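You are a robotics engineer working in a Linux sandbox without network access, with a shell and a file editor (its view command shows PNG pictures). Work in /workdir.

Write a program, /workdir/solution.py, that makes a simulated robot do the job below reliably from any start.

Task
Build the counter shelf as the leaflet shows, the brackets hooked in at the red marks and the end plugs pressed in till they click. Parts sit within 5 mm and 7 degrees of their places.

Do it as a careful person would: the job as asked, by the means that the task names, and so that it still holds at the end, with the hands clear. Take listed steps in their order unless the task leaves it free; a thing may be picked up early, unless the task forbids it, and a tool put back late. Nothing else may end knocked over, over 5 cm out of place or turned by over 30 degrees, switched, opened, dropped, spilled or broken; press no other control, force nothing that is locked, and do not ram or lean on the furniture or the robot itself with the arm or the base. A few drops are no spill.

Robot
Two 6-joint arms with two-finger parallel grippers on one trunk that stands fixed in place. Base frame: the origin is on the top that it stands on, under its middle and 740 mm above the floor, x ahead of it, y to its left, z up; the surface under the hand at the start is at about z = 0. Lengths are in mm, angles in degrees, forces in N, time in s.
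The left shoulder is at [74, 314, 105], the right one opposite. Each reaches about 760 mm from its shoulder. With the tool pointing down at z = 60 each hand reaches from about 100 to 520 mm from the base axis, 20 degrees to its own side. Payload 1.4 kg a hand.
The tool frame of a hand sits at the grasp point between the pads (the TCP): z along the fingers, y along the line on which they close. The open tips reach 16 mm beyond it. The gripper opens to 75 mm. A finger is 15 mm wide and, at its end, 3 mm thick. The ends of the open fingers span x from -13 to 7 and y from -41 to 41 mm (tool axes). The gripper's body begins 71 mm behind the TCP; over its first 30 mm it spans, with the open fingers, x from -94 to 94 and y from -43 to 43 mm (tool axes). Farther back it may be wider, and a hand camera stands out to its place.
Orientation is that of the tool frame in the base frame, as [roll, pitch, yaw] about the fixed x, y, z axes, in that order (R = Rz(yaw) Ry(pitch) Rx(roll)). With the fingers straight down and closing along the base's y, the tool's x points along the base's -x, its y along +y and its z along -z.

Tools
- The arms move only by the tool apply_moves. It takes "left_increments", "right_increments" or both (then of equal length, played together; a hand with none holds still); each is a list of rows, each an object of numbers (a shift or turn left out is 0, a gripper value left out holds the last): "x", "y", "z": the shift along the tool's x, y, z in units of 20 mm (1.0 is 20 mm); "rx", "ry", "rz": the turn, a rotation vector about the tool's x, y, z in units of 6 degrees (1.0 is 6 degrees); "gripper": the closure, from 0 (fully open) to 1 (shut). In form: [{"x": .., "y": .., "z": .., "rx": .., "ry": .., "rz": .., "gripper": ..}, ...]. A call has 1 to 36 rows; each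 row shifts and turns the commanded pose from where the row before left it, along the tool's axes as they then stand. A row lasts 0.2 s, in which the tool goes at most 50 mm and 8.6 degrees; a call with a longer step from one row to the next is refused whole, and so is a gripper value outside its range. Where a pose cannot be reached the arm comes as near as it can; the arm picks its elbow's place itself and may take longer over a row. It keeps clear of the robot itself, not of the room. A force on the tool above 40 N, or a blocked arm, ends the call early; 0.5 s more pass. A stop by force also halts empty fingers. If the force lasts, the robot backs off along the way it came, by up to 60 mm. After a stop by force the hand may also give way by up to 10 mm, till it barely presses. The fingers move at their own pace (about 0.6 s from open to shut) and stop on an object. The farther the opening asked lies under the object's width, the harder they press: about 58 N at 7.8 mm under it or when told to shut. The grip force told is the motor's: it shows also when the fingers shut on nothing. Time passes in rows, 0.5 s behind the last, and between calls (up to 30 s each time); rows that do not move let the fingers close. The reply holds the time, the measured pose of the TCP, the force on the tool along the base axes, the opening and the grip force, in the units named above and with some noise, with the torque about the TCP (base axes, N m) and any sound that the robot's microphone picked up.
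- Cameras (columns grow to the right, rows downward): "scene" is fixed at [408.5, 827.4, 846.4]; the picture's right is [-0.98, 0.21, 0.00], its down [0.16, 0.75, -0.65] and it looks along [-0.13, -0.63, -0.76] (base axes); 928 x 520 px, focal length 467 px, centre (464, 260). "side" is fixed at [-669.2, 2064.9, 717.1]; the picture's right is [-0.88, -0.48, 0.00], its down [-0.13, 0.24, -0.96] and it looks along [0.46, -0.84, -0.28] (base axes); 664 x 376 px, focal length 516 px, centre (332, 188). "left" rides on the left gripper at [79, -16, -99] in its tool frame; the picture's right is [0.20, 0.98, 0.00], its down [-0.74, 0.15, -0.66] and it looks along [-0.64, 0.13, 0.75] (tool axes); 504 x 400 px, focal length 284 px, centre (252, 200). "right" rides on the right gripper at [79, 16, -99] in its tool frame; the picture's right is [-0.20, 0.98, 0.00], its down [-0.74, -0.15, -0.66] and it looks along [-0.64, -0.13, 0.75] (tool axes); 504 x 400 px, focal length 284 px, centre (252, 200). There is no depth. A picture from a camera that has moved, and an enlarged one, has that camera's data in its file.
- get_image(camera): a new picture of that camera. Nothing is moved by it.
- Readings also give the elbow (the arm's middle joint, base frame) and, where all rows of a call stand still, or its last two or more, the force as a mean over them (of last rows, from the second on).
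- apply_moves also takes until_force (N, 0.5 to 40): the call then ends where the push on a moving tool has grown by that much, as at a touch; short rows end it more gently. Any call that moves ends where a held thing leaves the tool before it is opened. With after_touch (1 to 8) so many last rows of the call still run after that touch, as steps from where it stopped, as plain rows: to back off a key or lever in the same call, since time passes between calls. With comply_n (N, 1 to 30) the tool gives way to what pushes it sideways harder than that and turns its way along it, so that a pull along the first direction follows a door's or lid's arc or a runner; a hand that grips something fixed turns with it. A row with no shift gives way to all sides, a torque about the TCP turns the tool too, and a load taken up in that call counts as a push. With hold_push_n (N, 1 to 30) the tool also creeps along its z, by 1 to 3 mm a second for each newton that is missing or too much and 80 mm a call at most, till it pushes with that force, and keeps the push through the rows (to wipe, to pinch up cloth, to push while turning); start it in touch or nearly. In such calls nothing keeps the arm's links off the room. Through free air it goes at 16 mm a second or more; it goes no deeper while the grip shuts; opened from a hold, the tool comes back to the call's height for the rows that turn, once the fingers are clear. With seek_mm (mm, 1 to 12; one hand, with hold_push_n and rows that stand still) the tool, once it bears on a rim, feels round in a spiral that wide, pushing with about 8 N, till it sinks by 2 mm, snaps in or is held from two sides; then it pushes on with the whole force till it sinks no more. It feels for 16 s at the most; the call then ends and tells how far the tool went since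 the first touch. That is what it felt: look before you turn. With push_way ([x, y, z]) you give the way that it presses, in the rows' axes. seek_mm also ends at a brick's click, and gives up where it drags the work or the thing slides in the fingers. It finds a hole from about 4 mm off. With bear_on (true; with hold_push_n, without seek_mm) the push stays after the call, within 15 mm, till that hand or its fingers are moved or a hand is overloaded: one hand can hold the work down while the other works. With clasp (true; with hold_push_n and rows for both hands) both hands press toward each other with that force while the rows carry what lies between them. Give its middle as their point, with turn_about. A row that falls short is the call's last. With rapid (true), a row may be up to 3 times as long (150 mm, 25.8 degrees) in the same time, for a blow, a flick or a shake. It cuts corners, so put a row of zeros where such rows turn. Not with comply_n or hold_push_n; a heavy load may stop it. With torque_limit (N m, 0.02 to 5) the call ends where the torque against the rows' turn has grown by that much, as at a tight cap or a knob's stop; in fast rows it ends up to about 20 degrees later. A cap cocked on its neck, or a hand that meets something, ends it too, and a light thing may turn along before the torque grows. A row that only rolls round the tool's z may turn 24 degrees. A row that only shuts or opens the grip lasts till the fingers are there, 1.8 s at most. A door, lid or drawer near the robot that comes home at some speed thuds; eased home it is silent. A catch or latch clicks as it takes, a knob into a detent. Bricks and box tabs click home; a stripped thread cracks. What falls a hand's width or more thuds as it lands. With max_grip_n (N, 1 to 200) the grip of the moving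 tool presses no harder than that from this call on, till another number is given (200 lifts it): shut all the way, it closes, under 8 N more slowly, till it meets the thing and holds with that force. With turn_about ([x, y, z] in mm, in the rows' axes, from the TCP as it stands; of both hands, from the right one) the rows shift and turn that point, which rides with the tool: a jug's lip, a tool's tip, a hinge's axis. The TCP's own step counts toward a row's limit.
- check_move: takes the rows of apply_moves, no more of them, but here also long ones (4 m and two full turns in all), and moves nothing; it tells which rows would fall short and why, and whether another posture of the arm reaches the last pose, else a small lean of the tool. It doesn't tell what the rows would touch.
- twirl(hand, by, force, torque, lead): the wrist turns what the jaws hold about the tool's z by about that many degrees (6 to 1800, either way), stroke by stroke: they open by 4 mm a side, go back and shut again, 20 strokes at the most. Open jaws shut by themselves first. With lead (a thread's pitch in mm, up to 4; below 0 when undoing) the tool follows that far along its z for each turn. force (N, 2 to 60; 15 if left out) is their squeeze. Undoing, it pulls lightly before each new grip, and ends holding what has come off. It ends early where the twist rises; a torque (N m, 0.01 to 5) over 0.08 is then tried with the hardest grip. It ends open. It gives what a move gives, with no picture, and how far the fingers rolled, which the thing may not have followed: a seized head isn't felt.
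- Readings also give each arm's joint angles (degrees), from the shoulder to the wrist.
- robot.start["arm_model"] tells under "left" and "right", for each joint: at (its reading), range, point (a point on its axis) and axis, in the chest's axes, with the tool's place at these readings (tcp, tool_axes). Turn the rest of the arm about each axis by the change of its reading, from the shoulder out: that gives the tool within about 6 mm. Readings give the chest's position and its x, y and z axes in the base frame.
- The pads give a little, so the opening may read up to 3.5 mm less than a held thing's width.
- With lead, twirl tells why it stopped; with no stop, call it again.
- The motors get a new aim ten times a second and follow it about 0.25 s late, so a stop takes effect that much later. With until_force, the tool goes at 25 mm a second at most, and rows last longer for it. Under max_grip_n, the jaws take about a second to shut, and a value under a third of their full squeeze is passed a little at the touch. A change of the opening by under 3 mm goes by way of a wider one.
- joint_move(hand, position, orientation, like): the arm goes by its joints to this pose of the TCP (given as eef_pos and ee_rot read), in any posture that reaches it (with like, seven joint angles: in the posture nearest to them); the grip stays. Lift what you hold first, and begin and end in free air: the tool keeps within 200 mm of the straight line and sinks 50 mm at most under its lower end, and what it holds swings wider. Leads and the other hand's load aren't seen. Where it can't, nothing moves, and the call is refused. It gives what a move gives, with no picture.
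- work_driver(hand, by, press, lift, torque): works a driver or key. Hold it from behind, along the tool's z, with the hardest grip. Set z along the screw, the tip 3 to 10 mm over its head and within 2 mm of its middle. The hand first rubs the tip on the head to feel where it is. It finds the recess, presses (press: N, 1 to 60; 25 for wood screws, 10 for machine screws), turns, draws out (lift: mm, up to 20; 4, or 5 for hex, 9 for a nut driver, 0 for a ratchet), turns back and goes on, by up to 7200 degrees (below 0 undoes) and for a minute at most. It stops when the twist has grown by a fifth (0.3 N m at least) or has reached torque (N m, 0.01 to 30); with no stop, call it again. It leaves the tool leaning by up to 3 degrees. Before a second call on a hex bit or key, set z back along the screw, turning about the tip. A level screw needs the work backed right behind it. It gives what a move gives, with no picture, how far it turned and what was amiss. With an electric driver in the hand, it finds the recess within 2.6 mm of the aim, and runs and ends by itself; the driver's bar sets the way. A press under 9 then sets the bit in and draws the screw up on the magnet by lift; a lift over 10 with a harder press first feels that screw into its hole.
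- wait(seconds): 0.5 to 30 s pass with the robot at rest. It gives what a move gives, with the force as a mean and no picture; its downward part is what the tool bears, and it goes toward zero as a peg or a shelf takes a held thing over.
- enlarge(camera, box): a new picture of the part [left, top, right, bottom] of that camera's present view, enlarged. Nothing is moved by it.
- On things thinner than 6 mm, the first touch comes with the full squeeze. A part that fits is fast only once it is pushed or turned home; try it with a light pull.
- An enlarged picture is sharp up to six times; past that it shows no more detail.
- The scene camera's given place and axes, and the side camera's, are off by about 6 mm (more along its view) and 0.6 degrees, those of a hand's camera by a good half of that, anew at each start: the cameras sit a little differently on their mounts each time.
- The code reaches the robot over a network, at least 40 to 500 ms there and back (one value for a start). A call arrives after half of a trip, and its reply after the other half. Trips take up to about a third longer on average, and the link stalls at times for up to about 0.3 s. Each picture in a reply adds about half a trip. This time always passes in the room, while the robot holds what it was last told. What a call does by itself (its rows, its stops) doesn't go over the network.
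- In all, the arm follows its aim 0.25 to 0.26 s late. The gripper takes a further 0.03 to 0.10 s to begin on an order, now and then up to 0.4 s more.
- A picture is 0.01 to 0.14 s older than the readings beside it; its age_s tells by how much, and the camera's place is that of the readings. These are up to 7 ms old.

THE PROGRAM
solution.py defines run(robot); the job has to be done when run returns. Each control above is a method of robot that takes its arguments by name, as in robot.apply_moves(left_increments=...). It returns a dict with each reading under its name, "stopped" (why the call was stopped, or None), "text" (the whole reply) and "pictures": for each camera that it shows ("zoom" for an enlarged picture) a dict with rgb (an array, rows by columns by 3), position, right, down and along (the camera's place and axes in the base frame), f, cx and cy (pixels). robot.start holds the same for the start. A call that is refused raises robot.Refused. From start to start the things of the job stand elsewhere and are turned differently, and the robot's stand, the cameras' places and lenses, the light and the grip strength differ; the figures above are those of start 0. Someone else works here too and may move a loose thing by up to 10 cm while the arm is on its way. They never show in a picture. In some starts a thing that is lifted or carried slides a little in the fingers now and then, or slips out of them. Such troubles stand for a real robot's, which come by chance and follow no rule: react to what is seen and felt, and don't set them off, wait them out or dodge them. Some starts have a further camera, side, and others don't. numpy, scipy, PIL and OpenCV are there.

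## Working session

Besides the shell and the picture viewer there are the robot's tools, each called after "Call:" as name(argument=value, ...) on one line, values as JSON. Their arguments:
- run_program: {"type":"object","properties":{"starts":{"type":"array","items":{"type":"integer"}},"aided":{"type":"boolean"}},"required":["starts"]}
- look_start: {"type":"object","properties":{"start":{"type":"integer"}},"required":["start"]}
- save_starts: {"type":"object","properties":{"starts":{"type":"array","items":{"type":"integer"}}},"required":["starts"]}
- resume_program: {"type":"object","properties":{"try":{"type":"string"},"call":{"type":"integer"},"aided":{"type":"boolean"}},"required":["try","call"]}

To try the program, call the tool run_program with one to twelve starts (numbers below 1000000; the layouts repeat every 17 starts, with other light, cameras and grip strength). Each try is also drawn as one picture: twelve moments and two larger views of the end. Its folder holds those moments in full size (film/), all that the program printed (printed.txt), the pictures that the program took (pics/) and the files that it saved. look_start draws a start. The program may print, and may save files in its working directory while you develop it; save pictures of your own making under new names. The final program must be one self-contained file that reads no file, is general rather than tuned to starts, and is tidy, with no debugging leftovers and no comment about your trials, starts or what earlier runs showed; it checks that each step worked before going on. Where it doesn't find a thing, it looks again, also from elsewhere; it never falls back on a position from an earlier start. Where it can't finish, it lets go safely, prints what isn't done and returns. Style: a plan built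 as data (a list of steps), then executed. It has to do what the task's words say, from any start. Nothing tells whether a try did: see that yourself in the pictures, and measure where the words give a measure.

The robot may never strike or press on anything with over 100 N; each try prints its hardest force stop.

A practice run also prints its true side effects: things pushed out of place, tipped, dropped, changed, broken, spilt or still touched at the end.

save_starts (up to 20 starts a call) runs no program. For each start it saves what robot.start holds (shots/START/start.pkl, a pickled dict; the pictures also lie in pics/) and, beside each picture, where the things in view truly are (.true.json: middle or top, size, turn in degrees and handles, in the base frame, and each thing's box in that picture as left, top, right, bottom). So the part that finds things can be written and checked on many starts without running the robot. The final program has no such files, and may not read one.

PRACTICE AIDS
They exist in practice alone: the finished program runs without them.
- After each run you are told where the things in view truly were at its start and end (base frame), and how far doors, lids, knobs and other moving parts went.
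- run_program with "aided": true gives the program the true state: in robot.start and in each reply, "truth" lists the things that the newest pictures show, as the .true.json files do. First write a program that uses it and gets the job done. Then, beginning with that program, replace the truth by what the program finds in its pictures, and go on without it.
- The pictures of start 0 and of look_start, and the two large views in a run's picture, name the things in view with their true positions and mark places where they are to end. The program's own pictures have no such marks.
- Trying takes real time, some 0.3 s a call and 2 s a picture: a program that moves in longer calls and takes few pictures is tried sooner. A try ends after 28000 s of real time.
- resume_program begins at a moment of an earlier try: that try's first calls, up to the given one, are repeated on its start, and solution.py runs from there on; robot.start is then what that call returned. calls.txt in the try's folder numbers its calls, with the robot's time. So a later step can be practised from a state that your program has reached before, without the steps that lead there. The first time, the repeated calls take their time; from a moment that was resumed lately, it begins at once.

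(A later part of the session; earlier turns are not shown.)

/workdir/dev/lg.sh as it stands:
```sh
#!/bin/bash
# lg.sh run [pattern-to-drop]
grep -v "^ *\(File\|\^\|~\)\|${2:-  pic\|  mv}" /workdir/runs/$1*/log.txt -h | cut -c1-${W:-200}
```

Call:
run_program(starts=[34,36,37,38,40,41,27])

```text
start 34: the program ran to its end; ended at 498 s after 280 calls; force stops 0; side effects: cs post is still touched; picture: runs/026_start34/film.png
truly, at the start (base frame, mm): shelf plinth middle [273.0, 176.0, 35.0], turned -91.0 degrees; slotted upright middle [381.0, 430.0, 28.0], turned -90.0 degrees; hook bracket middle [313.0, 483.0, 35.0], turned -90.0 degrees; hook bracket middle [468.0, 483.0, 35.0], turned -90.0 degrees; shelf board middle [381.0, 589.0, 56.0], turned -180.0 degrees; front rail middle [344.0, 556.0, 14.0], turned -177.0 degrees; slotted upright middle [378.0, -95.0, 28.0], turned -89.0 degrees; hook bracket middle [310.0, -148.0, 35.0], turned -89.0 degrees; hook bracket middle [465.0, -147.0, 35.0], turned -89.0 degrees; shelf board middle [376.0, -254.0, 56.0], turned 1.0 degrees; front rail middle [399.0, -197.0, 24.0], turned 1.0 degrees; end plug middle [115.0, 515.0, 12.0], turned -132.0 degrees; end plug middle [81.0, -97.0, 12.0], turned 3.0 degrees; shelf parts tray middle [379.0, -173.0, 21.0], turned -89.0 degrees; shelf parts tray middle [381.0, 508.0, 21.0], turned -90.0 degrees; teal t-shirt middle [161.0, -569.0, 44.0], its own corners (two of the hem, then the upper outer ends) [[173.0, -638.0, 1.0], [169.0, -428.0, 9.0], [222.0, -515.0, 1.0], [212.0, -554.0, 1.0]], the middle of its top edge [234.0, -499.0, 1.0], 14% lying open
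truly, at the end (base frame, mm): shelf plinth middle [259.0, -179.0, 169.0], turned -55.0 degrees; slotted upright middle [381.0, 430.0, 28.0], turned -90.0 degrees; hook bracket middle [313.0, 483.0, 35.0], turned -90.0 degrees; hook bracket middle [468.0, 483.0, 35.0], turned -90.0 degrees; shelf board middle [381.0, 589.0, 56.0], turned -180.0 degrees; front rail middle [344.0, 556.0, 14.0], turned -177.0 degrees; slotted upright middle [236.0, -30.0, 314.0], turned -55.0 degrees; hook bracket middle [313.0, -148.0, 35.0], turned -90.0 degrees; hook bracket middle [468.0, -147.0, 35.0], turned -90.0 degrees; shelf board middle [377.0, -253.0, 56.0], turned 0.0 degrees; front rail middle [401.0, -197.0, 24.0], turned 0.0 degrees; end plug middle [115.0, 515.0, 12.0], turned -132.0 degrees; end plug middle [81.0, -97.0, 12.0], turned 3.0 degrees; shelf parts tray middle [381.0, -172.0, 21.0], turned -90.0 degrees; shelf parts tray middle [381.0, 508.0, 21.0], turned -90.0 degrees; counter shelf leaflet middle [542.0, 174.0, 133.0], turned -87.0 degrees
Not done: left upright, right upright, lower left bracket, lower right bracket, lower board, lower rail, upper left bracket, upper right bracket, upper board, upper rail, left plug, right plug.

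start 36: the program ran to its end; ended at 1552 s after 912 calls; force stops 0; side effects: none; picture: runs/026_start36/film.png
truly, at the start (base frame, mm): shelf plinth middle [241.0, 71.0, 35.0], turned -70.0 degrees; slotted upright middle [381.0, 330.0, 28.0], turned -90.0 degrees; hook bracket middle [313.0, 383.0, 35.0], turned -90.0 degrees; hook bracket middle [468.0, 383.0, 35.0], turned -90.0 degrees; shelf board middle [381.0, 490.0, 56.0], turned -180.0 degrees; front rail middle [401.0, 433.0, 24.0], turned 0.0 degrees; slotted upright middle [381.0, -190.0, 28.0], turned -90.0 degrees; hook bracket middle [303.0, -238.0, 33.0], turned 74.0 degrees; hook bracket middle [484.0, -243.0, 21.0], turned 90.0 degrees; shelf board middle [381.0, -350.0, 56.0], turned 0.0 degrees; front rail middle [401.0, -293.0, 24.0], turned 0.0 degrees; end plug middle [297.0, 581.0, 12.0], turned 74.0 degrees; end plug middle [104.0, -189.0, 12.0], turned -43.0 degrees; shelf parts tray middle [381.0, -268.0, 21.0], turned -90.0 degrees; shelf parts tray middle [381.0, 408.0, 21.0], turned -90.0 degrees; counter shelf leaflet middle [511.0, 70.0, 133.0], turned -90.0 degrees
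truly, at the end (base frame, mm): shelf plinth middle [320.0, 31.0, 35.0], turned -91.0 degrees; slotted upright middle [375.0, 151.0, 158.0], turned -91.0 degrees; hook bracket middle [317.0, 152.0, 98.0], turned -91.0 degrees; hook bracket middle [315.0, -88.0, 98.0], turned -91.0 degrees; shelf board middle [313.0, 33.0, 248.0], turned -90.0 degrees; front rail middle [274.0, 34.0, 260.0], turned -90.0 degrees; slotted upright middle [373.0, -89.0, 158.0], turned -91.0 degrees; hook bracket middle [313.0, -88.0, 226.0], turned -91.0 degrees; hook bracket middle [315.0, 151.0, 226.0], turned -91.0 degrees; shelf board middle [312.0, 31.0, 119.0], turned -90.0 degrees; front rail middle [274.0, 30.0, 132.0], turned 90.0 degrees; end plug middle [373.0, 151.0, 300.0], turned 89.0 degrees; end plug middle [371.0, -89.0, 300.0], turned 90.0 degrees; shelf parts tray middle [381.0, 408.0, 21.0], turned -90.0 degrees; shelf parts tray middle [381.0, -270.0, 21.0], turned -89.0 degrees; teal t-shirt middle [161.0, -669.0, 44.0], its own corners (two of the hem, then the upper outer ends) [[173.0, -738.0, 1.0], [169.0, -528.0, 9.0], [222.0, -615.0, 1.0], [212.0, -654.0, 1.0]], the middle of its top edge [234.0, -599.0, 1.0], 14% lying open
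The shelf is built.

start 37: the program ran to its end; ended at 1943 s after 1260 calls; force stops 0; side effects: none; picture: runs/026_start37/film.png
truly, at the start (base frame, mm): shelf plinth middle [303.0, 22.0, 35.0], turned -93.0 degrees; slotted upright middle [381.0, 280.0, 28.0], turned -90.0 degrees; hook bracket middle [313.0, 333.0, 35.0], turned -90.0 degrees; hook bracket middle [468.0, 333.0, 35.0], turned -90.0 degrees; shelf board middle [381.0, 440.0, 56.0], turned -180.0 degrees; front rail middle [401.0, 383.0, 24.0], turned 0.0 degrees; slotted upright middle [386.0, -245.0, 28.0], turned -92.0 degrees; hook bracket middle [316.0, -296.0, 35.0], turned -92.0 degrees; hook bracket middle [449.0, -288.0, 32.0], turned 82.0 degrees; shelf board middle [380.0, -405.0, 56.0], turned -2.0 degrees; front rail middle [354.0, -467.0, 6.0], turned 171.0 degrees; end plug middle [246.0, 387.0, 20.0], turned -90.0 degrees; end plug middle [276.0, -335.0, 20.0], turned -22.0 degrees; shelf parts tray middle [383.0, -323.0, 21.0], turned -92.0 degrees; shelf parts tray middle [381.0, 358.0, 21.0], turned -90.0 degrees; counter shelf leaflet middle [511.0, 20.0, 133.0], turned -90.0 degrees
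truly, at the end (base frame, mm): shelf plinth middle [315.0, -7.0, 35.0], turned -92.0 degrees; slotted upright middle [372.0, 112.0, 158.0], turned -92.0 degrees; hook bracket middle [314.0, 114.0, 98.0], turned -92.0 degrees; hook bracket middle [312.0, 113.0, 226.0], turned -92.0 degrees; shelf board middle [305.0, -6.0, 247.0], turned -92.0 degrees; front rail middle [269.0, -5.0, 132.0], turned -93.0 degrees; slotted upright middle [364.0, -128.0, 158.0], turned -92.0 degrees; hook bracket middle [307.0, -126.0, 98.0], turned -92.0 degrees; hook bracket middle [305.0, -127.0, 226.0], turned -92.0 degrees; shelf board middle [308.0, -7.0, 119.0], turned -93.0 degrees; front rail middle [266.0, -5.0, 260.0], turned 88.0 degrees; end plug middle [246.0, 387.0, 20.0], turned -90.0 degrees; shelf parts tray middle [383.0, -361.0, 21.0], turned -97.0 degrees; shelf parts tray middle [381.0, 358.0, 21.0], turned -90.0 degrees
Not done: left plug, right plug.

start 38: the program ran to its end; ended at 1196 s after 803 calls; force stops 0; side effects: staff tee was pushed out of place; picture: runs/026_start38/film.png
truly, at the start (base frame, mm): shelf plinth middle [274.0, 193.0, 35.0], turned -103.0 degrees; slotted upright middle [381.0, 430.0, 28.0], turned -90.0 degrees; hook bracket middle [313.0, 483.0, 35.0], turned -90.0 degrees; hook bracket middle [468.0, 483.0, 35.0], turned -90.0 degrees; shelf board middle [381.0, 590.0, 56.0], turned -180.0 degrees; front rail middle [401.0, 533.0, 24.0], turned 0.0 degrees; slotted upright middle [385.0, -108.0, 28.0], turned -91.0 degrees; hook bracket middle [317.0, -160.0, 35.0], turned -91.0 degrees; hook bracket middle [472.0, -161.0, 35.0], turned -91.0 degrees; shelf board middle [384.0, -267.0, 56.0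], turned -1.0 degrees; front rail middle [404.0, -211.0, 24.0], turned -1.0 degrees; end plug middle [286.0, 638.0, 12.0], turned -104.0 degrees; end plug middle [140.0, -259.0, 12.0], turned -69.0 degrees; shelf parts tray middle [385.0, -186.0, 21.0], turned -91.0 degrees; shelf parts tray middle [381.0, 508.0, 21.0], turned -90.0 degrees; teal t-shirt middle [161.0, -569.0, 44.0], its own corners (two of the hem, then the upper outer ends) [[173.0, -638.0, 1.0], [169.0, -428.0, 9.0], [222.0, -515.0, 1.0], [212.0, -554.0, 1.0]], the middle of its top edge [234.0, -499.0, 1.0], 14% lying open
truly, at the end (base frame, mm): shelf plinth middle [311.0, 117.0, 35.0], turned -91.0 degrees; slotted upright middle [366.0, 236.0, 158.0], turned -91.0 degrees; hook bracket middle [308.0, 236.0, 98.0], turned -91.0 degrees; hook bracket middle [468.0, 483.0, 35.0], turned -90.0 degrees; shelf board middle [497.0, -605.0, 8.0], turned 110.0 degrees; front rail middle [401.0, 533.0, 24.0], turned 0.0 degrees; slotted upright middle [363.0, -4.0, 158.0], turned -91.0 degrees; hook bracket middle [305.0, -5.0, 98.0], turned -91.0 degrees; hook bracket middle [472.0, -161.0, 35.0], turned -91.0 degrees; shelf board middle [176.0, -453.0, 44.0], turned 71.0 degrees; front rail middle [404.0, -211.0, 24.0], turned -1.0 degrees; end plug middle [286.0, 638.0, 12.0], turned -104.0 degrees; end plug middle [140.0, -259.0, 12.0], turned -69.0 degrees; teal t-shirt middle [148.0, -539.0, 26.0], its own corners (two of the hem, then the upper outer ends) [[168.0, -635.0, 1.0], [170.0, -421.0, 3.0], [221.0, -494.0, 3.0], [209.0, -549.0, 1.0]], the middle of its top edge [243.0, -486.0, 3.0], 15% lying open; shelf parts tray middle [381.0, 508.0, 21.0], turned -90.0 degrees; shelf parts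 tray middle [385.0, -186.0, 21.0], turned -91.0 degrees
Not done: lower board, lower rail, upper left bracket, upper right bracket, upper board, upper rail, left plug, right plug.

start 40: the program ran to its end; ended at 1999 s after 1223 calls; force stops 0; side effects: none; picture: runs/026_start40/film.png
truly, at the start (base frame, mm): shelf plinth middle [273.0, 39.0, 35.0], turned 102.0 degrees; slotted upright middle [381.0, 330.0, 28.0], turned -90.0 degrees; hook bracket middle [313.0, 383.0, 35.0], turned -90.0 degrees; hook bracket middle [603.0, 403.0, 7.0], turned 4.0 degrees; shelf board middle [381.0, 490.0, 56.0], turned 180.0 degrees; front rail middle [401.0, 433.0, 24.0], turned 0.0 degrees; slotted upright middle [381.0, -190.0, 28.0], turned -90.0 degrees; hook bracket middle [313.0, -243.0, 35.0], turned -90.0 degrees; hook bracket middle [468.0, -243.0, 35.0], turned -90.0 degrees; shelf board middle [381.0, -350.0, 56.0], turned 0.0 degrees; front rail middle [467.0, -417.0, 6.0], turned -173.0 degrees; end plug middle [322.0, 540.0, 12.0], turned 69.0 degrees; end plug middle [264.0, -310.0, 20.0], turned 142.0 degrees; shelf parts tray middle [381.0, -268.0, 21.0], turned -90.0 degrees; shelf parts tray middle [381.0, 408.0, 21.0], turned -90.0 degrees; counter shelf leaflet middle [508.0, 73.0, 133.0], turned -90.0 degrees
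truly, at the end (base frame, mm): shelf plinth middle [315.0, 25.0, 35.0], turned -90.0 degrees; slotted upright middle [369.0, 144.0, 158.0], turned -90.0 degrees; hook bracket middle [311.0, 144.0, 98.0], turned -90.0 degrees; hook bracket middle [625.0, 412.0, 7.0], turned 33.0 degrees; shelf board middle [195.0, -519.0, 9.0], turned 153.0 degrees; front rail middle [270.0, 25.0, 132.0], turned -91.0 degrees; slotted upright middle [367.0, -96.0, 158.0], turned -90.0 degrees; hook bracket middle [309.0, -96.0, 98.0], turned -90.0 degrees; hook bracket middle [310.0, 146.0, 226.0], turned -90.0 degrees; shelf board middle [309.0, 24.0, 120.0], turned -91.0 degrees; front rail middle [467.0, -417.0, 6.0], turned -173.0 degrees; end plug middle [322.0, 540.0, 12.0], turned 69.0 degrees; end plug middle [262.0, -309.0, 20.0], turned 140.0 degrees; shelf parts tray middle [381.0, 408.0, 21.0], turned -90.0 degrees; shelf parts tray middle [380.0, -269.0, 21.0], turned -91.0 degrees; teal t-shirt middle [153.0, -673.0, 42.0], its own corners (two of the hem, then the upper outer ends) [[172.0, -739.0, 1.0], [167.0, -533.0, 8.0], [207.0, -622.0, 2.0], [211.0, -661.0, 1.0]], the middle of its top edge [226.0, -601.0, 2.0], 14% lying open
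Not done: upper right bracket, upper board, upper rail, left plug, right plug.

start 41: the program ran to its end; ended at 878 s after 497 calls; force stops 0; side effects: none; picture: runs/026_start41/film.png
truly, at the start (base frame, mm): shelf plinth middle [296.0, 70.0, 35.0], turned -90.0 degrees; slotted upright middle [381.0, 330.0, 28.0], turned -90.0 degrees; hook bracket middle [313.0, 383.0, 35.0], turned -90.0 degrees; hook bracket middle [468.0, 383.0, 35.0], turned -90.0 degrees; shelf board middle [381.0, 490.0, 56.0], turned -180.0 degrees; front rail middle [401.0, 433.0, 24.0], turned 0.0 degrees; slotted upright middle [379.0, -201.0, 28.0], turned -90.0 degrees; hook bracket middle [353.0, -127.0, 7.0], turned -30.0 degrees; hook bracket middle [466.0, -254.0, 35.0], turned -90.0 degrees; shelf board middle [379.0, -361.0, 56.0], turned 0.0 degrees; front rail middle [399.0, -304.0, 24.0], turned 0.0 degrees; end plug middle [147.0, 396.0, 12.0], turned 160.0 degrees; end plug middle [244.0, -308.0, 20.0], turned -90.0 degrees; shelf parts tray middle [379.0, -279.0, 21.0], turned -90.0 degrees; shelf parts tray middle [381.0, 408.0, 21.0], turned -90.0 degrees; counter shelf leaflet middle [512.0, 70.0, 133.0], turned -90.0 degrees
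truly, at the end (base frame, mm): shelf plinth middle [315.0, 81.0, 35.0], turned -92.0 degrees; slotted upright middle [372.0, 199.0, 158.0], turned -92.0 degrees; hook bracket middle [315.0, 200.0, 98.0], turned -92.0 degrees; hook bracket middle [468.0, 383.0, 35.0], turned -90.0 degrees; shelf board middle [309.0, 80.0, 120.0], turned -92.0 degrees; front rail middle [126.0, 530.0, 6.0], turned 64.0 degrees; slotted upright middle [364.0, -41.0, 158.0], turned -92.0 degrees; hook bracket middle [353.0, -127.0, 7.0], turned -30.0 degrees; hook bracket middle [306.0, -40.0, 98.0], turned -92.0 degrees; shelf board middle [379.0, -361.0, 56.0], turned 0.0 degrees; front rail middle [399.0, -304.0, 24.0], turned 0.0 degrees; end plug middle [147.0, 396.0, 12.0], turned 160.0 degrees; end plug middle [244.0, -308.0, 20.0], turned -90.0 degrees; shelf parts tray middle [379.0, -279.0, 21.0], turned -90.0 degrees; counter shelf leaflet middle [512.0, 70.0, 133.0], turned -90.0 degrees; shelf parts tray middle [381.0, 408.0, 21.0], turned -90.0 degrees
Not done: lower rail, upper left bracket, upper right bracket, upper board, upper rail, left plug, right plug.

start 27: the program ran to its end; ended at 133 s after 54 calls; force stops 0; side effects: none; picture: runs/026_start27/film.png
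truly, at the start (base frame, mm): shelf plinth middle [233.0, -22.0, 35.0], turned -96.0 degrees; slotted upright middle [331.0, 230.0, 28.0], turned -90.0 degrees; hook bracket middle [263.0, 283.0, 35.0], turned -90.0 degrees; hook bracket middle [466.0, 321.0, 26.0], turned 111.0 degrees; shelf board middle [331.0, 389.0, 56.0], turned 180.0 degrees; front rail middle [409.0, 495.0, 6.0], turned 174.0 degrees; slotted upright middle [331.0, -290.0, 28.0], turned -90.0 degrees; hook bracket middle [253.0, -365.0, 21.0], turned -91.0 degrees; hook bracket middle [530.0, -389.0, 13.0], turned 9.0 degrees; shelf board middle [331.0, -450.0, 56.0], turned 0.0 degrees; front rail middle [351.0, -393.0, 24.0], turned 0.0 degrees; end plug middle [244.0, 342.0, 20.0], turned 50.0 degrees; end plug middle [192.0, -497.0, 12.0], turned -81.0 degrees; shelf parts tray middle [331.0, 308.0, 21.0], turned -90.0 degrees; teal t-shirt middle [111.0, -769.0, 44.0], its own corners (two of the hem, then the upper outer ends) [[123.0, -838.0, 1.0], [119.0, -628.0, 9.0], [172.0, -715.0, 1.0], [162.0, -754.0, 1.0]], the middle of its top edge [184.0, -699.0, 1.0], 14% lying open; shelf parts tray middle [331.0, -368.0, 21.0], turned -90.0 degrees
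truly, at the end (base frame, mm): shelf plinth middle [233.0, -22.0, 35.0], turned -96.0 degrees; slotted upright middle [331.0, 230.0, 28.0], turned -90.0 degrees; hook bracket middle [263.0, 283.0, 35.0], turned -90.0 degrees; hook bracket middle [466.0, 321.0, 26.0], turned 111.0 degrees; shelf board middle [331.0, 389.0, 56.0], turned 180.0 degrees; front rail middle [409.0, 495.0, 6.0], turned 174.0 degrees; slotted upright middle [331.0, -290.0, 28.0], turned -90.0 degrees; hook bracket middle [253.0, -365.0, 21.0], turned -91.0 degrees; hook bracket middle [530.0, -389.0, 13.0], turned 9.0 degrees; shelf board middle [331.0, -450.0, 56.0], turned 0.0 degrees; front rail middle [351.0, -393.0, 24.0], turned 0.0 degrees; end plug middle [244.0, 342.0, 20.0], turned 50.0 degrees; end plug middle [192.0, -497.0, 12.0], turned -81.0 degrees; shelf parts tray middle [331.0, -368.0, 21.0], turned -90.0 degrees; shelf parts tray middle [331.0, 308.0, 21.0], turned -90.0 degrees
Not done: plinth, left upright, right upright, lower left bracket, lower right bracket, lower board, lower rail, upper left bracket, upper right bracket, upper board, upper rail, left plug, right plug.
```

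```bash
cd /workdir; for s in 34 36 37 38 40 41 27; do echo "#### $s"; grep "=====\|FAILED\|why\|Error\|END\|SURVEY\|COMPARE\|STOPPED" runs/026_start$s/log.txt | cut -c1-190; done
```

```text
#### 34
   19 c14 ===== plinth 0
  142 c59 SURVEY rounds 10 missing ['plug'] cpu 82.71
  142 c59 COMPARE rig13/0 upr13/1 boa12/1 lef8/0 upr8/0 boa8/1 lea0/0 pli13/1 rai13/1 bra12/1 bra13/0 plu12/1 rai8/2 bra7/1 bra8/1
  245 c111 ===== left upright 0
  420 c223 FAILED out of the right arm's reach
  420 c223    why Failed [''] ['fit_part', 'run', 'line_up', 'hover', 'glide', 'line']
  422 c224 ===== left upright 1
  430 c228 STOPPED apply_moves stopped in row 10 (right hand): the arm was blocked; the commanded pose is now the measured one
  430 c228 FAILED stopped in row 10 (right hand): the arm was blocked; the commanded pose is now the measured one
  430 c228    why Failed [''] ['fit_part', '<genexpr>', 'take', 'hand_over', 'approach', 'go', 'play', 'play']
  431 c229 ===== left upright 2
  436 c231 STOPPED apply_moves stopped in row 9 (right hand): the arm was blocked; the commanded pose is now the measured one
  436 c231 FAILED stopped in row 9 (right hand): the arm was blocked; the commanded pose is now the measured one
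  436 c231    why Failed [''] ['fit_part', '<genexpr>', 'take', 'hand_over', 'approach', 'go', 'glide', 'play', 'play']
  443 c234 STOPPED apply_moves stopped in row 23 (right hand): the arm was blocked; the commanded pose is now the measured one
  443 c234 ===== left upright 3
  466 c246 FAILED out of the left arm's reach
  466 c246    why Failed [''] ['fit_part', '<genexpr>', 'take', 'hand_over', 'reach_for', 'hover', 'glide', 'line']
  468 c247 ===== left upright 4
  480 c257 FAILED apply_moves was refused: row 1 steps farther than a row can; nothing moved
  480 c257    why Failed [''] ['fit_part', '<genexpr>', 'take', 'hand_over', 'approach', 'go', 'play', 'play', 'send', 'call']
  481 c258 ===== left upright 5
  481 c260 FAILED apply_moves was refused: row 1 steps farther than a row can; nothing moved
  481 c260    why Failed [''] ['fit_part', '<genexpr>', 'take', 'hand_over', 'approach', 'go', 'play', 'play', 'send', 'call']
  484 c263 ===== left upright 6
  484 c265 FAILED apply_moves was refused: row 1 steps farther than a row can; nothing moved
  484 c265    why Failed [''] ['fit_part', '<genexpr>', 'take', 'hand_over', 'approach', 'go', 'play', 'play', 'send', 'call']
  487 c266 ===== left upright 7
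  487 c268 FAILED apply_moves was refused: row 1 steps farther than a row can; nothing moved
  487 c268    why Failed [''] ['fit_part', '<genexpr>', 'take', 'hand_over', 'approach', 'go', 'play', 'play', 'send', 'call']
  490 c269 ===== left upright 8
  490 c271 FAILED apply_moves was refused: row 1 steps farther than a row can; nothing moved
  490 c271    why Failed [''] ['fit_part', '<genexpr>', 'take', 'hand_over', 'approach', 'go', 'play', 'play', 'send', 'call']
  492 c274 ===== left upright 9
  492 c276 FAILED apply_moves was refused: row 1 steps farther than a row can; nothing moved
  492 c276    why Failed [''] ['fit_part', '<genexpr>', 'take', 'hand_over', 'approach', 'go', 'play', 'play', 'send', 'call']
  497 c280 END cpu 111.55 MB 424
#### 36
   26 c16 ===== plinth 0
  119 c47 SURVEY rounds 7 missing [] cpu 58.97
  119 c47 COMPARE lef6/1 upr5/0 boa4/0 rig3/0 upr4/3 boa4/0 lea4/0 pli4/0 rai3/3 bra4/1 bra3/3 rai5/0 bra5/0 bra5/0 plu7/0 plu4/1
  220 c92 ===== left upright 0
  308 c155 ===== right upright 0
  393 c208 ===== lower left bracket 0
  457 c252 ===== lower right bracket 0
  538 c301 ===== lower board 0
  622 c346 ===== lower rail 0
  708 c404 ===== upper left bracket 0
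  740 c422 FAILED no free way for the left arm
  740 c422    why Failed [''] ['fit_part', '<genexpr>', 'take', 'hand_over', 'reach_for', 'approach', 'go', 'route']
  743 c423 ===== upper left bracket 1
  830 c487 ===== upper right bracket 0
  951 c559 ===== upper board 0
 1027 c605 ===== upper rail 0
 1117 c674 ===== left plug 0
 1134 c683 FAILED left hand would fall short: row 4, 6, 8, 10, 11, 13, 15, 17, 19 (row 4: the arm would meet the robot's body; short by 3.0 mm and 0.0 degrees; another posture of the arm rea
 1134 c683    why Failed [''] ['fit_part', '<genexpr>', 'take', 'pick', 'reach_for', 'hover', 'glide', 'play', 'play']
 1151 c689 ===== left plug 1
 1166 c697 FAILED left hand would fall short: row 6, 8, 10, 11, 13, 15, 17, 19 (row 6: the arm would meet the robot's body; short by 6.0 mm and 1.0 degrees; another posture of the arm reache
 1166 c697    why Failed [''] ['fit_part', '<genexpr>', 'take', 'pick', 'reach_for', 'hover', 'glide', 'play', 'play']
 1180 c703 ===== left plug 2
 1194 c710 FAILED left hand would fall short: row 6, 8, 10, 11, 13, 15, 17, 19, 20 (row 6: the arm would meet the robot's body; short by 6.0 mm and 1.0 degrees; another posture of the arm re
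 1194 c710    why Failed [''] ['fit_part', '<genexpr>', 'take', 'pick', 'reach_for', 'hover', 'glide', 'play', 'play']
 1210 c716 ===== left plug 3
 1227 c724 FAILED left hand would fall short: row 8, 10, 11, 13, 15 (row 8: the arm would meet the robot's body; short by 9.0 mm and 1.0 degrees; another posture of the arm reaches the last 
 1227 c724    why Failed [''] ['fit_part', '<genexpr>', 'take', 'pick', 'reach_for', 'hover', 'glide', 'play', 'play']
 1243 c730 ===== left plug 4
 1258 c738 FAILED left hand would fall short: row 4, 6, 8, 10, 11, 13, 15, 17, 19, 20 (row 4: the arm would meet the robot's body; short by 5.0 mm and 1.0 degrees; no clear posture reaches t
 1258 c738    why Failed [''] ['fit_part', '<genexpr>', 'take', 'pick', 'reach_for', 'hover', 'glide', 'play', 'play']
 1270 c743 ===== left plug 5
 1288 c751 FAILED left hand would fall short: row 7, 9, 12, 14, 16, 18, 20 (row 7: the arm would meet the robot's body; short by 15.0 mm and 2.0 degrees; another posture of the arm reaches t
 1288 c751    why Failed [''] ['fit_part', '<genexpr>', 'take', 'pick', 'reach_for', 'hover', 'glide', 'play', 'play']
 1300 c756 ===== left plug 6
 1318 c764 FAILED left hand would fall short: row 4, 6, 7, 8, 9, 10, 11, 12, 13, 14, 15, 17, 19, 20 (row 4: the arm would meet the robot's body; short by 25.0 mm and 4.0 degrees; no clear po
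 1318 c764    why Failed [''] ['fit_part', '<genexpr>', 'take', 'pick', 'reach_for', 'hover', 'glide', 'play', 'play']
 1332 c770 ===== left plug 7
 1407 c823 ===== right plug 0
 1551 c912 END cpu 154.85 MB 360
#### 37
   26 c16 ===== plinth 0
  113 c45 SURVEY rounds 6 missing [] cpu 54.79
  113 c45 COMPARE lef2/0 upr2/1 boa2/1 rig7/1 upr8/2 boa7/2 lea3/0 pli3/0 rai2/0 bra2/0 bra4/1 plu3/1 rai7/2 bra8/1 bra9/1 plu9/10
  217 c95 ===== left upright 0
  239 c107 STOPPED apply_moves stopped in row 12 (left hand): the held thing left the tool; the commanded pose is now the measured one
  239 c107 FAILED stopped in row 12 (left hand): the held thing left the tool; the commanded pose is now the measured one
  239 c107    why Failed [''] ['fit_part', '<genexpr>', 'take', 'pick', 'glide', 'play', 'play']
  251 c115 ===== left upright 1
  262 c123 SURVEY rounds 2 missing [] cpu 4.93
  365 c186 ===== right upright 0
  405 c210 ===== right upright 1
  775 c466 ===== lower left bracket 0
  907 c561 ===== lower right bracket 0
  946 c585 ===== lower right bracket 1
 1101 c708 ===== lower board 0
 1292 c827 ===== lower rail 0
 1369 c889 FAILED out of the right arm's reach
 1369 c889    why Failed [''] ['fit_part', 'park', 'go', 'glide', 'line']
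 1380 c892 ===== upper left bracket 0
 1473 c951 ===== upper right bracket 0
 1573 c1006 ===== upper right bracket 1
 1657 c1073 ===== upper board 0
 1731 c1118 ===== upper rail 0
 1738 c1124 FAILED <prog.Body object at 0x7ff8a2105e50>
 1738 c1124    why Lost ['rail'] ['fit_part', '<genexpr>', 'take', 'pick', 'reach_for']
 1744 c1127 ===== upper rail 1
 1762 c1136 SURVEY rounds 2 missing [] cpu 2.97
 1890 c1218 ===== left plug 0
 1892 c1220 FAILED left hand would fall short: row 12, 13 (row 12: the arm would meet the robot's body; short by 21.0 mm and 3.0 degrees; no clear posture reaches the last pose from here; it
 1892 c1220    why Failed [''] ['fit_part', '<genexpr>', 'take', 'pick', 'reach_for', 'approach', 'go', 'play', 'play']
 1894 c1221 ===== left plug 1
 1894 c1222 FAILED left hand would fall short: row 16, 17 (row 16: the arm would meet the robot's body; short by 16.0 mm and 2.0 degrees; no clear posture reaches the last pose from here; it
 1894 c1222    why Failed [''] ['fit_part', '<genexpr>', 'take', 'pick', 'reach_for', 'approach', 'go', 'play', 'play']
 1896 c1223 ===== left plug 2
 1900 c1227 FAILED left hand would fall short: row 1, 3, 5, 7 (row 1: the arm would meet the robot's body; short by 18.0 mm and 4.0 degrees; no clear posture reaches the last pose from here;
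 1900 c1227    why Failed [''] ['fit_part', '<genexpr>', 'take', 'pick', 'reach_for', 'hover', 'glide', 'play', 'play']
 1906 c1230 ===== left plug 3
 1906 c1231 FAILED left hand would fall short: row 12, 13 (row 12: the arm would meet the robot's body; short by 4.0 mm and 1.0 degrees; no clear posture reaches the last pose from here; it 
 1906 c1231    why Failed [''] ['fit_part', '<genexpr>', 'take', 'pick', 'reach_for', 'approach', 'go', 'play', 'play']
 1907 c1232 ===== left plug 4
 1907 c1233 FAILED left hand would fall short: row 12, 13 (row 12: the arm would meet the robot's body; short by 21.0 mm and 4.0 degrees; no clear posture reaches the last pose from here; it
 1907 c1233    why Failed [''] ['fit_part', '<genexpr>', 'take', 'pick', 'reach_for', 'approach', 'go', 'play', 'play']
 1909 c1234 ===== left plug 5
 1909 c1235 FAILED left hand would fall short: row 11, 12 (row 11: the arm would meet the robot's body; short by 11.0 mm and 2.0 degrees; no clear posture reaches the last pose from here; it
 1909 c1235    why Failed [''] ['fit_part', '<genexpr>', 'take', 'pick', 'reach_for', 'approach', 'go', 'play', 'play']
 1911 c1236 ===== left plug 6
 1911 c1237 FAILED left hand would fall short: row 13, 14 (row 13: the arm would meet the robot's body; short by 11.0 mm and 3.0 degrees; no clear posture reaches the last pose from here; it
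 1911 c1237    why Failed [''] ['fit_part', '<genexpr>', 'take', 'pick', 'reach_for', 'approach', 'go', 'play', 'play']
 1913 c1238 ===== left plug 7
 1917 c1242 FAILED left hand would fall short: row 2, 4, 6, 8, 10, 12 (row 2: the arm would meet the robot's body; short by 3.0 mm and 1.0 degrees; no clear posture reaches the last pose fro
 1917 c1242    why Failed [''] ['fit_part', '<genexpr>', 'take', 'pick', 'reach_for', 'hover', 'glide', 'play', 'play']
 1923 c1245 ===== left plug 8
 1927 c1249 FAILED left hand would fall short: row 2, 4, 6, 8, 10, 12 (row 2: the arm would meet the robot's body; short by 3.0 mm and 1.0 degrees; no clear posture reaches the last pose fro
 1927 c1249    why Failed [''] ['fit_part', '<genexpr>', 'take', 'pick', 'reach_for', 'hover', 'glide', 'play', 'play']
 1933 c1252 ===== left plug 9
 1936 c1256 FAILED left hand would fall short: row 2, 4, 6, 8, 10 (row 2: the arm would meet the robot's body; short by 7.0 mm and 2.0 degrees; no clear posture reaches the last pose from he
 1936 c1256    why Failed [''] ['fit_part', '<genexpr>', 'take', 'pick', 'reach_for', 'hover', 'glide', 'play', 'play']
 1943 c1260 END cpu 187.38 MB 379
#### 38
   20 c14 ===== plinth 0
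   79 c33 SURVEY rounds 4 missing [] cpu 28.45
   79 c33 COMPARE rig5/1 upr5/1 boa6/1 lef5/1 upr3/2 boa3/1 lea0/0 pli3/1 rai6/3 bra5/1 bra5/1 bra3/1 bra5/1 rai4/3 plu3/0 plu6/0
  182 c79 ===== left upright 0
  267 c136 ===== right upright 0
  354 c195 ===== lower left bracket 0
  424 c247 ===== lower right bracket 0
  507 c310 ===== lower board 0
  535 c325 ===== lower board 1
  585 c353 ===== lower board 2
  585 c354 FAILED right hand would fall short: row 24, 25, 26, 27, 28, 29 (row 24: the arm would meet the other arm; short by 45.0 mm and 8.0 degrees; another posture of the arm reaches the 
  585 c354    why Failed [''] ['fit_part', 'run', 'approach', 'go', 'play', 'play']
  594 c357 STOPPED apply_moves stopped in row 25 (right hand): the held thing left the tool; the commanded pose is now the measured one
  594 c357 ===== lower board 3
  602 c359 FAILED <prog.Body object at 0x7f4ff8fc6ad0>
  602 c359    why Lost ['board'] ['fit_part', 'run', 'check_hold']
  605 c365 ===== lower board 4
  639 c388 SURVEY rounds 5 missing [] cpu 19.33
  935 c609 FAILED the lower board doesn't go in
  935 c609    why Failed [''] ['fit_part', 'run']
  937 c610 ===== lower board 5
 1098 c760 FAILED the lower board doesn't go in
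 1098 c760    why Failed [''] ['fit_part', 'run']
 1161 c783 ===== lower board 6
 1179 c796 SURVEY rounds 3 missing [] cpu 8.02
 1189 c798 FAILED no way to bring a board there
 1189 c798    why Failed [''] ['fit_part', 'choose']
 1190 c799 ===== lower board 7
 1190 c799 FAILED no way to bring a board there
 1190 c799    why Failed [''] ['fit_part', 'choose']
 1191 c800 ===== lower board 8
 1191 c800 FAILED no way to bring a board there
 1191 c800    why Failed [''] ['fit_part', 'choose']
 1193 c801 ===== lower board 9
 1193 c801 FAILED no way to bring a board there
 1193 c801    why Failed [''] ['fit_part', 'choose']
 1196 c803 END cpu 155.63 MB 511
#### 40
   26 c16 ===== plinth 0
  196 c65 SURVEY rounds 10 missing [] cpu 111.55
  196 c65 COMPARE lef7/1 upr7/1 boa6/1 rig3/0 upr3/2 boa2/0 lea13/0 bra2/1 bra2/1 rai6/1 bra6/1 plu5/1 pli2/0 rai3/2 plu4/1 bra7/67
  476 c203 ===== plinth 1
  559 c243 ===== left upright 0
  628 c286 ===== right upright 0
  710 c337 ===== lower left bracket 0
  782 c390 ===== lower right bracket 0
  872 c459 ===== lower board 0
 1095 c609 FAILED the lower board doesn't go in
 1095 c609    why Failed [''] ['fit_part', 'run']
 1096 c610 ===== lower board 1
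 1234 c717 FAILED the lower board doesn't go in
 1234 c717    why Failed [''] ['fit_part', 'run']
 1236 c718 ===== lower board 2
 1376 c827 FAILED the lower board doesn't go in
 1376 c827    why Failed [''] ['fit_part', 'run']
 1424 c847 ===== lower board 3
 1434 c855 SURVEY rounds 2 missing [] cpu 4.23
 1596 c964 ===== lower rail 0
 1674 c1020 ===== upper left bracket 0
 1718 c1038 FAILED <prog.Body object at 0x7f5d397cbe50>
 1718 c1038    why Lost ['bracket'] ['fit_part', '<genexpr>', 'take', 'pick', 'grip', 'shut_on']
 1732 c1043 ===== upper left bracket 1
 1742 c1051 SURVEY rounds 2 missing [] cpu 4.51
 1867 c1132 ===== upper right bracket 0
 1902 c1151 STOPPED apply_moves stopped in row 1 (left hand): the held thing left the tool; the commanded pose is now the measured one
 1908 c1156 FAILED <prog.Body object at 0x7f5d397e7ad0>
 1908 c1156    why Lost ['bracket'] ['fit_part', '<genexpr>', 'take', 'pick', 'grip', 'shut_on']
 1920 c1163 ===== upper right bracket 1
 1930 c1171 SURVEY rounds 2 missing [] cpu 6.60
 1942 c1173 FAILED no way to bring a bracket there
 1942 c1173    why Failed [''] ['fit_part', 'choose']
 1948 c1178 ===== upper right bracket 2
 1948 c1178 FAILED no way to bring a bracket there
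 1948 c1178    why Failed [''] ['fit_part', 'choose']
 1953 c1183 ===== upper right bracket 3
 1953 c1183 FAILED no way to bring a bracket there
 1953 c1183    why Failed [''] ['fit_part', 'choose']
 1959 c1188 ===== upper right bracket 4
 1959 c1188 FAILED no way to bring a bracket there
 1959 c1188    why Failed [''] ['fit_part', 'choose']
 1965 c1193 ===== upper right bracket 5
 1965 c1193 FAILED no way to bring a bracket there
 1965 c1193    why Failed [''] ['fit_part', 'choose']
 1971 c1198 ===== upper right bracket 6
 1971 c1198 FAILED no way to bring a bracket there
 1971 c1198    why Failed [''] ['fit_part', 'choose']
 1977 c1203 ===== upper right bracket 7
 1977 c1203 FAILED no way to bring a bracket there
 1977 c1203    why Failed [''] ['fit_part', 'choose']
 1983 c1208 ===== upper right bracket 8
 1983 c1208 FAILED no way to bring a bracket there
 1983 c1208    why Failed [''] ['fit_part', 'choose']
 1988 c1213 ===== upper right bracket 9
 1988 c1213 FAILED no way to bring a bracket there
 1988 c1213    why Failed [''] ['fit_part', 'choose']
 1999 c1223 END cpu 254.34 MB 585
#### 41
   26 c16 ===== plinth 0
  197 c70 SURVEY rounds 10 missing ['plug'] cpu 119.53
  197 c70 COMPARE rig16/1 upr12/1 boa15/2 lef2/1 upr3/1 boa4/1 lea8/0 rai2/0 bra3/1 pli14/1 rai20/9 bra3/0 plu12/2 bra12/1 bra13/1
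  309 c122 ===== left upright 0
  435 c216 ===== right upright 0
  526 c277 ===== lower left bracket 0
  585 c317 ===== lower right bracket 0
  682 c383 ===== lower board 0
  782 c447 FAILED out of the right arm's reach
  782 c447    why Failed [''] ['fit_part', 'run', 'release', 'let_go', 'glide', 'line']
  783 c448 ===== lower board 1
  783 c448 ===== lower rail 0
  804 c461 FAILED out of the right arm's reach
  804 c461    why Failed [''] ['fit_part', 'run', 'approach', 'park', 'go', 'glide', 'line']
  806 c462 ===== lower rail 1
  806 c462 FAILED out of the right arm's reach
  806 c462    why Failed [''] ['fit_part', 'run', 'approach', 'park', 'go', 'glide', 'line']
  808 c463 ===== lower rail 2
  808 c463 FAILED out of the right arm's reach
  808 c463    why Failed [''] ['fit_part', 'run', 'approach', 'park', 'go', 'glide', 'line']
  834 c477 ===== lower rail 3
  852 c486 SURVEY rounds 2 missing [] cpu 6.69
  863 c488 FAILED out of the right arm's reach
  863 c488    why Failed [''] ['park', 'go', 'glide', 'line']
  864 c489 ===== lower rail 4
  866 c490 FAILED out of the right arm's reach
  866 c490    why Failed [''] ['fit_part', '<genexpr>', 'take', 'pick', 'reach_for', 'approach', 'go', 'glide', 'line']
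  867 c491 ===== lower rail 5
  867 c491 FAILED out of the right arm's reach
  867 c491    why Failed [''] ['fit_part', '<genexpr>', 'take', 'pick', 'reach_for', 'approach', 'go', 'glide', 'line']
  869 c492 ===== lower rail 6
  869 c492 FAILED out of the right arm's reach
  869 c492    why Failed [''] ['fit_part', '<genexpr>', 'take', 'pick', 'reach_for', 'approach', 'go', 'glide', 'line']
  871 c493 ===== lower rail 7
  871 c493 FAILED out of the right arm's reach
  871 c493    why Failed [''] ['fit_part', '<genexpr>', 'take', 'pick', 'reach_for', 'approach', 'go', 'glide', 'line']
  873 c494 ===== lower rail 8
  873 c494 FAILED out of the right arm's reach
  873 c494    why Failed [''] ['fit_part', '<genexpr>', 'take', 'pick', 'reach_for', 'approach', 'go', 'glide', 'line']
  875 c495 ===== lower rail 9
  875 c495 FAILED out of the right arm's reach
  875 c495    why Failed [''] ['fit_part', '<genexpr>', 'take', 'pick', 'reach_for', 'approach', 'go', 'glide', 'line']
  878 c497 END cpu 180.40 MB 432
#### 27
   19 c14 ===== plinth 0
  116 c49 SURVEY rounds 7 missing [] cpu 61.74
  116 c49    why FileNotFoundError ['', ''] ['<genexpr>', 'do_step', 'do_step', 'complete', 'compare']
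FileNotFoundError: [Errno 2] No such file or directory: '/workdir/shots/truth10.json'
  133 c54 END cpu 62.75 MB 334
```

Call:
save_starts(starts=[27])

```text
shots/27: start.pkl, pics/000_scene.true.json, pics/000_right.true.json, pics/000_left.true.json, pics/000_side.true.json
```

```bash
cd /workdir && cat src/e_arm.py | sed -n 1,135p; W=170 dev/lg.sh 026_start34 | sed -n '/left upright 0/,/left upright 1/p' | head -70
```

```text
# ---------------------------------------------------------------------------
# The arms: kinematics and bulk
# ---------------------------------------------------------------------------

LOW = np.array([-145, -80, 24, -87, -87, -117.0])
HIGH = np.array([145, 110, 168, 87, 87, 117.0])
JOINT_AXES = (2, 1, 1, 1, 2, 0)
LINKS = [np.eye(4), shift(20), shift(z=264) @ turn(y=-90), shift(245, 0, 60), shift(74), np.eye(4)]
TOOL = turn(y=90) @ shift(44, 0, 166.3)
WEIGHTS = [(1, (0, 0, 132), 13.7), (2, (120, 0, 55), 9.8), (3, (45, 0, 20), 4.4), (4, (10, 0, 0), 3.9), (6, (-35, 0, -110), 7.4)]
FLEX = np.array([0, 0.05, 0.06, 0.44, 0.66, 0])                 # degrees per N m, not read by the motors
BACKLASH = np.array([0.2, 0.08, 0.02, 0.07, 0.11, 0.08])        # degrees
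FRICTION = np.array([0.45, 0.6, 0.4, 1.2, 1.2, 1.1])            # degrees by which a joint trails its aim
DRAG = np.array([0, 0.11, 0.13, 0, 0, 0])                       # more of it, per N m that the joint bears
DROOP = np.array([0, 0.05, 0.02, 0.2, 0, 0])                    # degrees per N m by which a motor rests below its aim
GIVE = np.degrees(1 / np.array([80, 80, 80, 10, 10, 10.0]))     # degrees per N m by which a motor yields
GROUP = 10


def link_frames(q):
    """The frames of the six links and of the tool, from the shoulder (postures x 7 x 4 x 4)."""
    q = np.radians(np.reshape(q, (-1, 6)))
    frames, T = np.empty((len(q), 7, 4, 4)), np.eye(4)
    for k, axis in enumerate(JOINT_AXES):
        R, i, j = np.tile(np.eye(4), (len(q), 1, 1)), (axis + 1) % 3, (axis + 2) % 3
        R[:, i, i] = R[:, j, j] = np.cos(q[:, k])
        R[:, j, i], R[:, i, j] = np.sin(q[:, k]), -np.sin(q[:, k])
        frames[:, k] = T = T @ LINKS[k] @ R
    frames[:, 6] = T @ TOOL
    return frames


def tool_pose(q):
    return link_frames(q)[:, 6].reshape(*np.shape(q)[:-1], 4, 4)


def joints(T):
    """The joint angles for tool poses; NaN where a pose is out of reach."""
    x, y, z = (T[..., :3, k] for k in range(3))
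    wrist = T[..., :3, 3] - 166.3 * z - 44 * x
    base = np.arctan2(wrist[..., 1], wrist[..., 0])
    out = np.stack([np.cos(base), np.sin(base), 0 * base], -1)
    left = np.cross((0, 0, 1), out)
    yaw = np.arcsin(np.clip((z * left).sum(-1), -1, 1))
    pitch = np.arctan2(-z[..., 2], (z * out).sum(-1))
    roll = np.arctan2((x * left).sum(-1), (y * left).sum(-1))
    radius = np.hypot(wrist[..., 0], wrist[..., 1])
    u, w = radius - 20 - 74 * np.cos(pitch), wrist[..., 2] + 74 * np.sin(pitch)
    forearm = np.hypot(245, 60)
    cosine = (u * u + w * w - 264 ** 2 - forearm ** 2) / (2 * 264 * forearm)
    bend = np.arccos(np.where((abs(cosine) < 1) & (radius > 90), cosine, np.nan))
    shoulder = np.arctan2(u, w) - np.arctan2(forearm * np.sin(bend), 264 + forearm * np.cos(bend))
    elbow = bend + np.arctan2(60, 245)
    return wrap(np.degrees(np.stack([base, shoulder, elbow, pitch + np.pi / 2 - shoulder - elbow, yaw, roll], -1)))


def leeway(q):
    """How far the joints are from their nearest limit."""
    return np.nan_to_num(np.minimum(q - LOW, HIGH - q).min(-1), nan=-99)


def joint_screws(frames):
    """The screw of a degree of each joint (6 x 6)."""
    axes = frames[range(6), :3, JOINT_AXES]
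    return np.vstack([np.radians(np.cross(frames[:6, :3, 3], axes)).T, axes.T])


def torques(frames, point, force):
    """The joint torques (N m) of a force (N) at a point."""
    return np.asarray(force) @ sway(np.array([point]))[0] @ joint_screws(frames) * (0.18 / np.pi)


def gravity(frames):
    """The joint torques of the arm's own weight."""
    return sum(torques(frames, apply(frames[link], point), (0, 0, -weight)) * (np.arange(6) <= link)
               for link, point, weight in WEIGHTS)


def friction(q):
    """By how much each joint trails its aim in a posture."""
    return FRICTION + DRAG * abs(gravity(link_frames(q)[0]))


class Linkage(Body):
    """The joints of an arm. Its six freedoms are the errors of their angles."""

    def __init__(self, base, links):
        super().__init__("joints", parent=base)
        self.links, self.angles, self.errors = links, np.zeros(6), np.array([-0.1, 0.2, 0, 0, 1.0, 0.1])

    @property
    def setting(self):
        return self.errors

    def displace(self, setting, twist):
        self.errors = setting + twist
        self.frames = link_frames(self.angles + self.errors)[0]
        self.local = self.frames[6]
        for link, T in zip(self.links, self.frames):
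            link.local = T

    def screws(self):
        return joint_screws(self.parent.pose @ self.frames)


def rods(side):
    """The arm's bulk: (link, one end, other end, radius); link 6 is the tool."""
    return [(0, (0, 0, -70), (10, 0, 0), 46), (1, (0, 0, 0), (0, 0, 264), 44), (2, (0, 0, 0), (55, 0, 55), 50),
            (2, (45, 0, 58), (245, 0, 60), 38), (3, (0, 0, 0), (70, 0, 35), 38), (4, (0, 0, 0), (30, 0, 0), 33),
            (6, (-44, 0, -115), (-44, 0, -165), 31), (6, (-82, 0, -90), (-82, 0, -100), 15),
            (6, (-5, -8 * side, -121), (70, -18 * side, -121), 11), (6, (85, -18 * side, -107), (89, -18 * side, -111), 18)]


def rod_piece(a, b, radius):
    a, b = np.array(a, float), np.array(b, float)
    T = frame(a, b - a, (0.01, 1, 0.02))
    ends = (-0.8 * radius, norm(b - a) + 0.8 * radius)
    return apply(T, np.vstack([ring(0, 0, z, 1.04 * radius) for z in ends])), GREY, 0


def finger_shape(s, levels, creased=True):
    """The finger on the side s of the tool's y, from (range of x, thickness, z); its pad lies at y = 0."""
    levels = [(x, (0, thickness * s), z) for x, thickness, z in levels]
    return Shape([(layers(a, b), GREY, 0) for a, b in zip(levels, levels[1:])], creased=creased)


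FINGERS = {s: finger_shape(s, [((-7, 7), 3.2, 16), ((-29, 8), 7, -13), ((-45, 8), 15, -32), ((-66, 8), 20, -43),
                               ((-94, 8), 23, -49), ((-94, 8), 26, -68)]) for s in (-1, 1)}
TIPS = {s: finger_shape(s, [((-6.2, 5.7), 2.5, 14.3), ((-28, 7.5), 6.3, -14.3), ((-39.1, 7.1), 14, -32)], False)
        for s in (-1, 1)}
PALM = Shape([(box((-95, 10), 43, (-90, -63)), GREY, 0)])


def thinned(points, spacing):
    """Some of the points, about this far apart; the first ones are preferred."""
  245 c111 ===== left upright 0
  245 c111 [385.3 425.6 28.4] 11.47 ['left', 'right']
  245 c111 [370.1 -85.6 27.5] 12.52 ['right']
  245 c111 leg right [0.0 -6.0 120.0] [0.0 1.0 0.0] [0.0 0.0 -1.0] 26.20 0.91 18.00 0.00
  251 c115 pre [0.1 12.5 15.4 1.8 -0.6 0.2]
  256 c118 pre [-2.3 0.9 2.7 0.2 0.3 -0.0]
  261 c120 at [0.6 0.8 -0.1 0.1 -0.4 0.2]
  262 c121 gap 25.90 26.20
  266 c123 lift [-0.0 -0.9 0.0 -0.1 0.1 -0.3]
  266 c124 slid [-0.2 0.2 0.2 0.3 -0.2 0.3]
  274 c127 slid [-0.2 -1.0 -0.6 -0.5 0.2 -0.0]
  274 c129 first [3.9 6.8 14.6] doubt [0.8 0.3 0.9]
  274 c129 watcher False
  280 c135 miss [0.5 3.9 4.4] doubt [0.8 0.3 0.8]
  284 c139 miss [1.9 2.8 6.0] doubt [0.8 0.3 0.8]
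  289 c141 miss [0.1 2.9 3.1] doubt [0.9 1.2 0.9]
  294 c145 miss [0.9 3.0 1.9] doubt [0.8 0.3 0.8]
  299 c147 miss [0.6 1.7 3.3] doubt [0.9 1.2 0.9]
  305 c151 stage 1 [1.8 0.2 11.5] [-1.2 -1.0 -1.7]
  309 c155 first [2.4 6.0 0.6] doubt [0.8 0.3 0.8]
  309 c155 watcher False
  315 c161 miss [2.3 4.6 6.1] doubt [0.7 0.3 0.7]
  319 c165 miss [2.7 1.7 7.0] doubt [0.7 0.3 0.7]
  324 c167 miss [1.4 1.3 5.9] doubt [0.9 1.2 0.9]
  329 c171 stage 1 [1.2 0.2 2.0] [-0.7 -3.0 -2.5]
  337 c175 stage 2 [1.7 0.6 30.0] [0.4 1.9 6.0]
  345 c181 first [2.3 0.1 4.1] doubt [0.8 0.3 0.8]
  345 c181 watcher False
  350 c187 miss [0.8 0.7 1.3] doubt [0.7 0.3 0.8]
  357 c191 stage 1 [1.1 0.1 0.6] [0.9 3.6 -1.6]
  365 c195 stage 2 [2.5 0.4 8.5] [0.8 2.4 1.7]
  378 c201 first [2.5 0.4 51.5] doubt [0.8 0.3 0.8]
  378 c201 watcher False
  386 c207 miss [3.3 1.1 51.3] doubt [0.7 0.3 0.8]
  394 c211 miss [8.7 2.3 46.6] doubt [0.7 0.2 0.8]
  401 c213 miss [17.7 1.9 27.4] doubt [1.0 1.3 0.9]
  407 c217 miss [19.0 0.5 29.7] doubt [0.8 0.2 0.8]
  414 c219 miss [15.8 4.5 19.3] doubt [1.0 1.3 1.0]
  420 c223 miss [17.5 7.3 23.8] doubt [0.9 0.3 0.8]
  420 c223 FAILED out of the right arm's reach
  420 c223    why Failed [''] ['fit_part', 'run', 'line_up', 'hover', 'glide', 'line']
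  422 c224 ===== left upright 1
```

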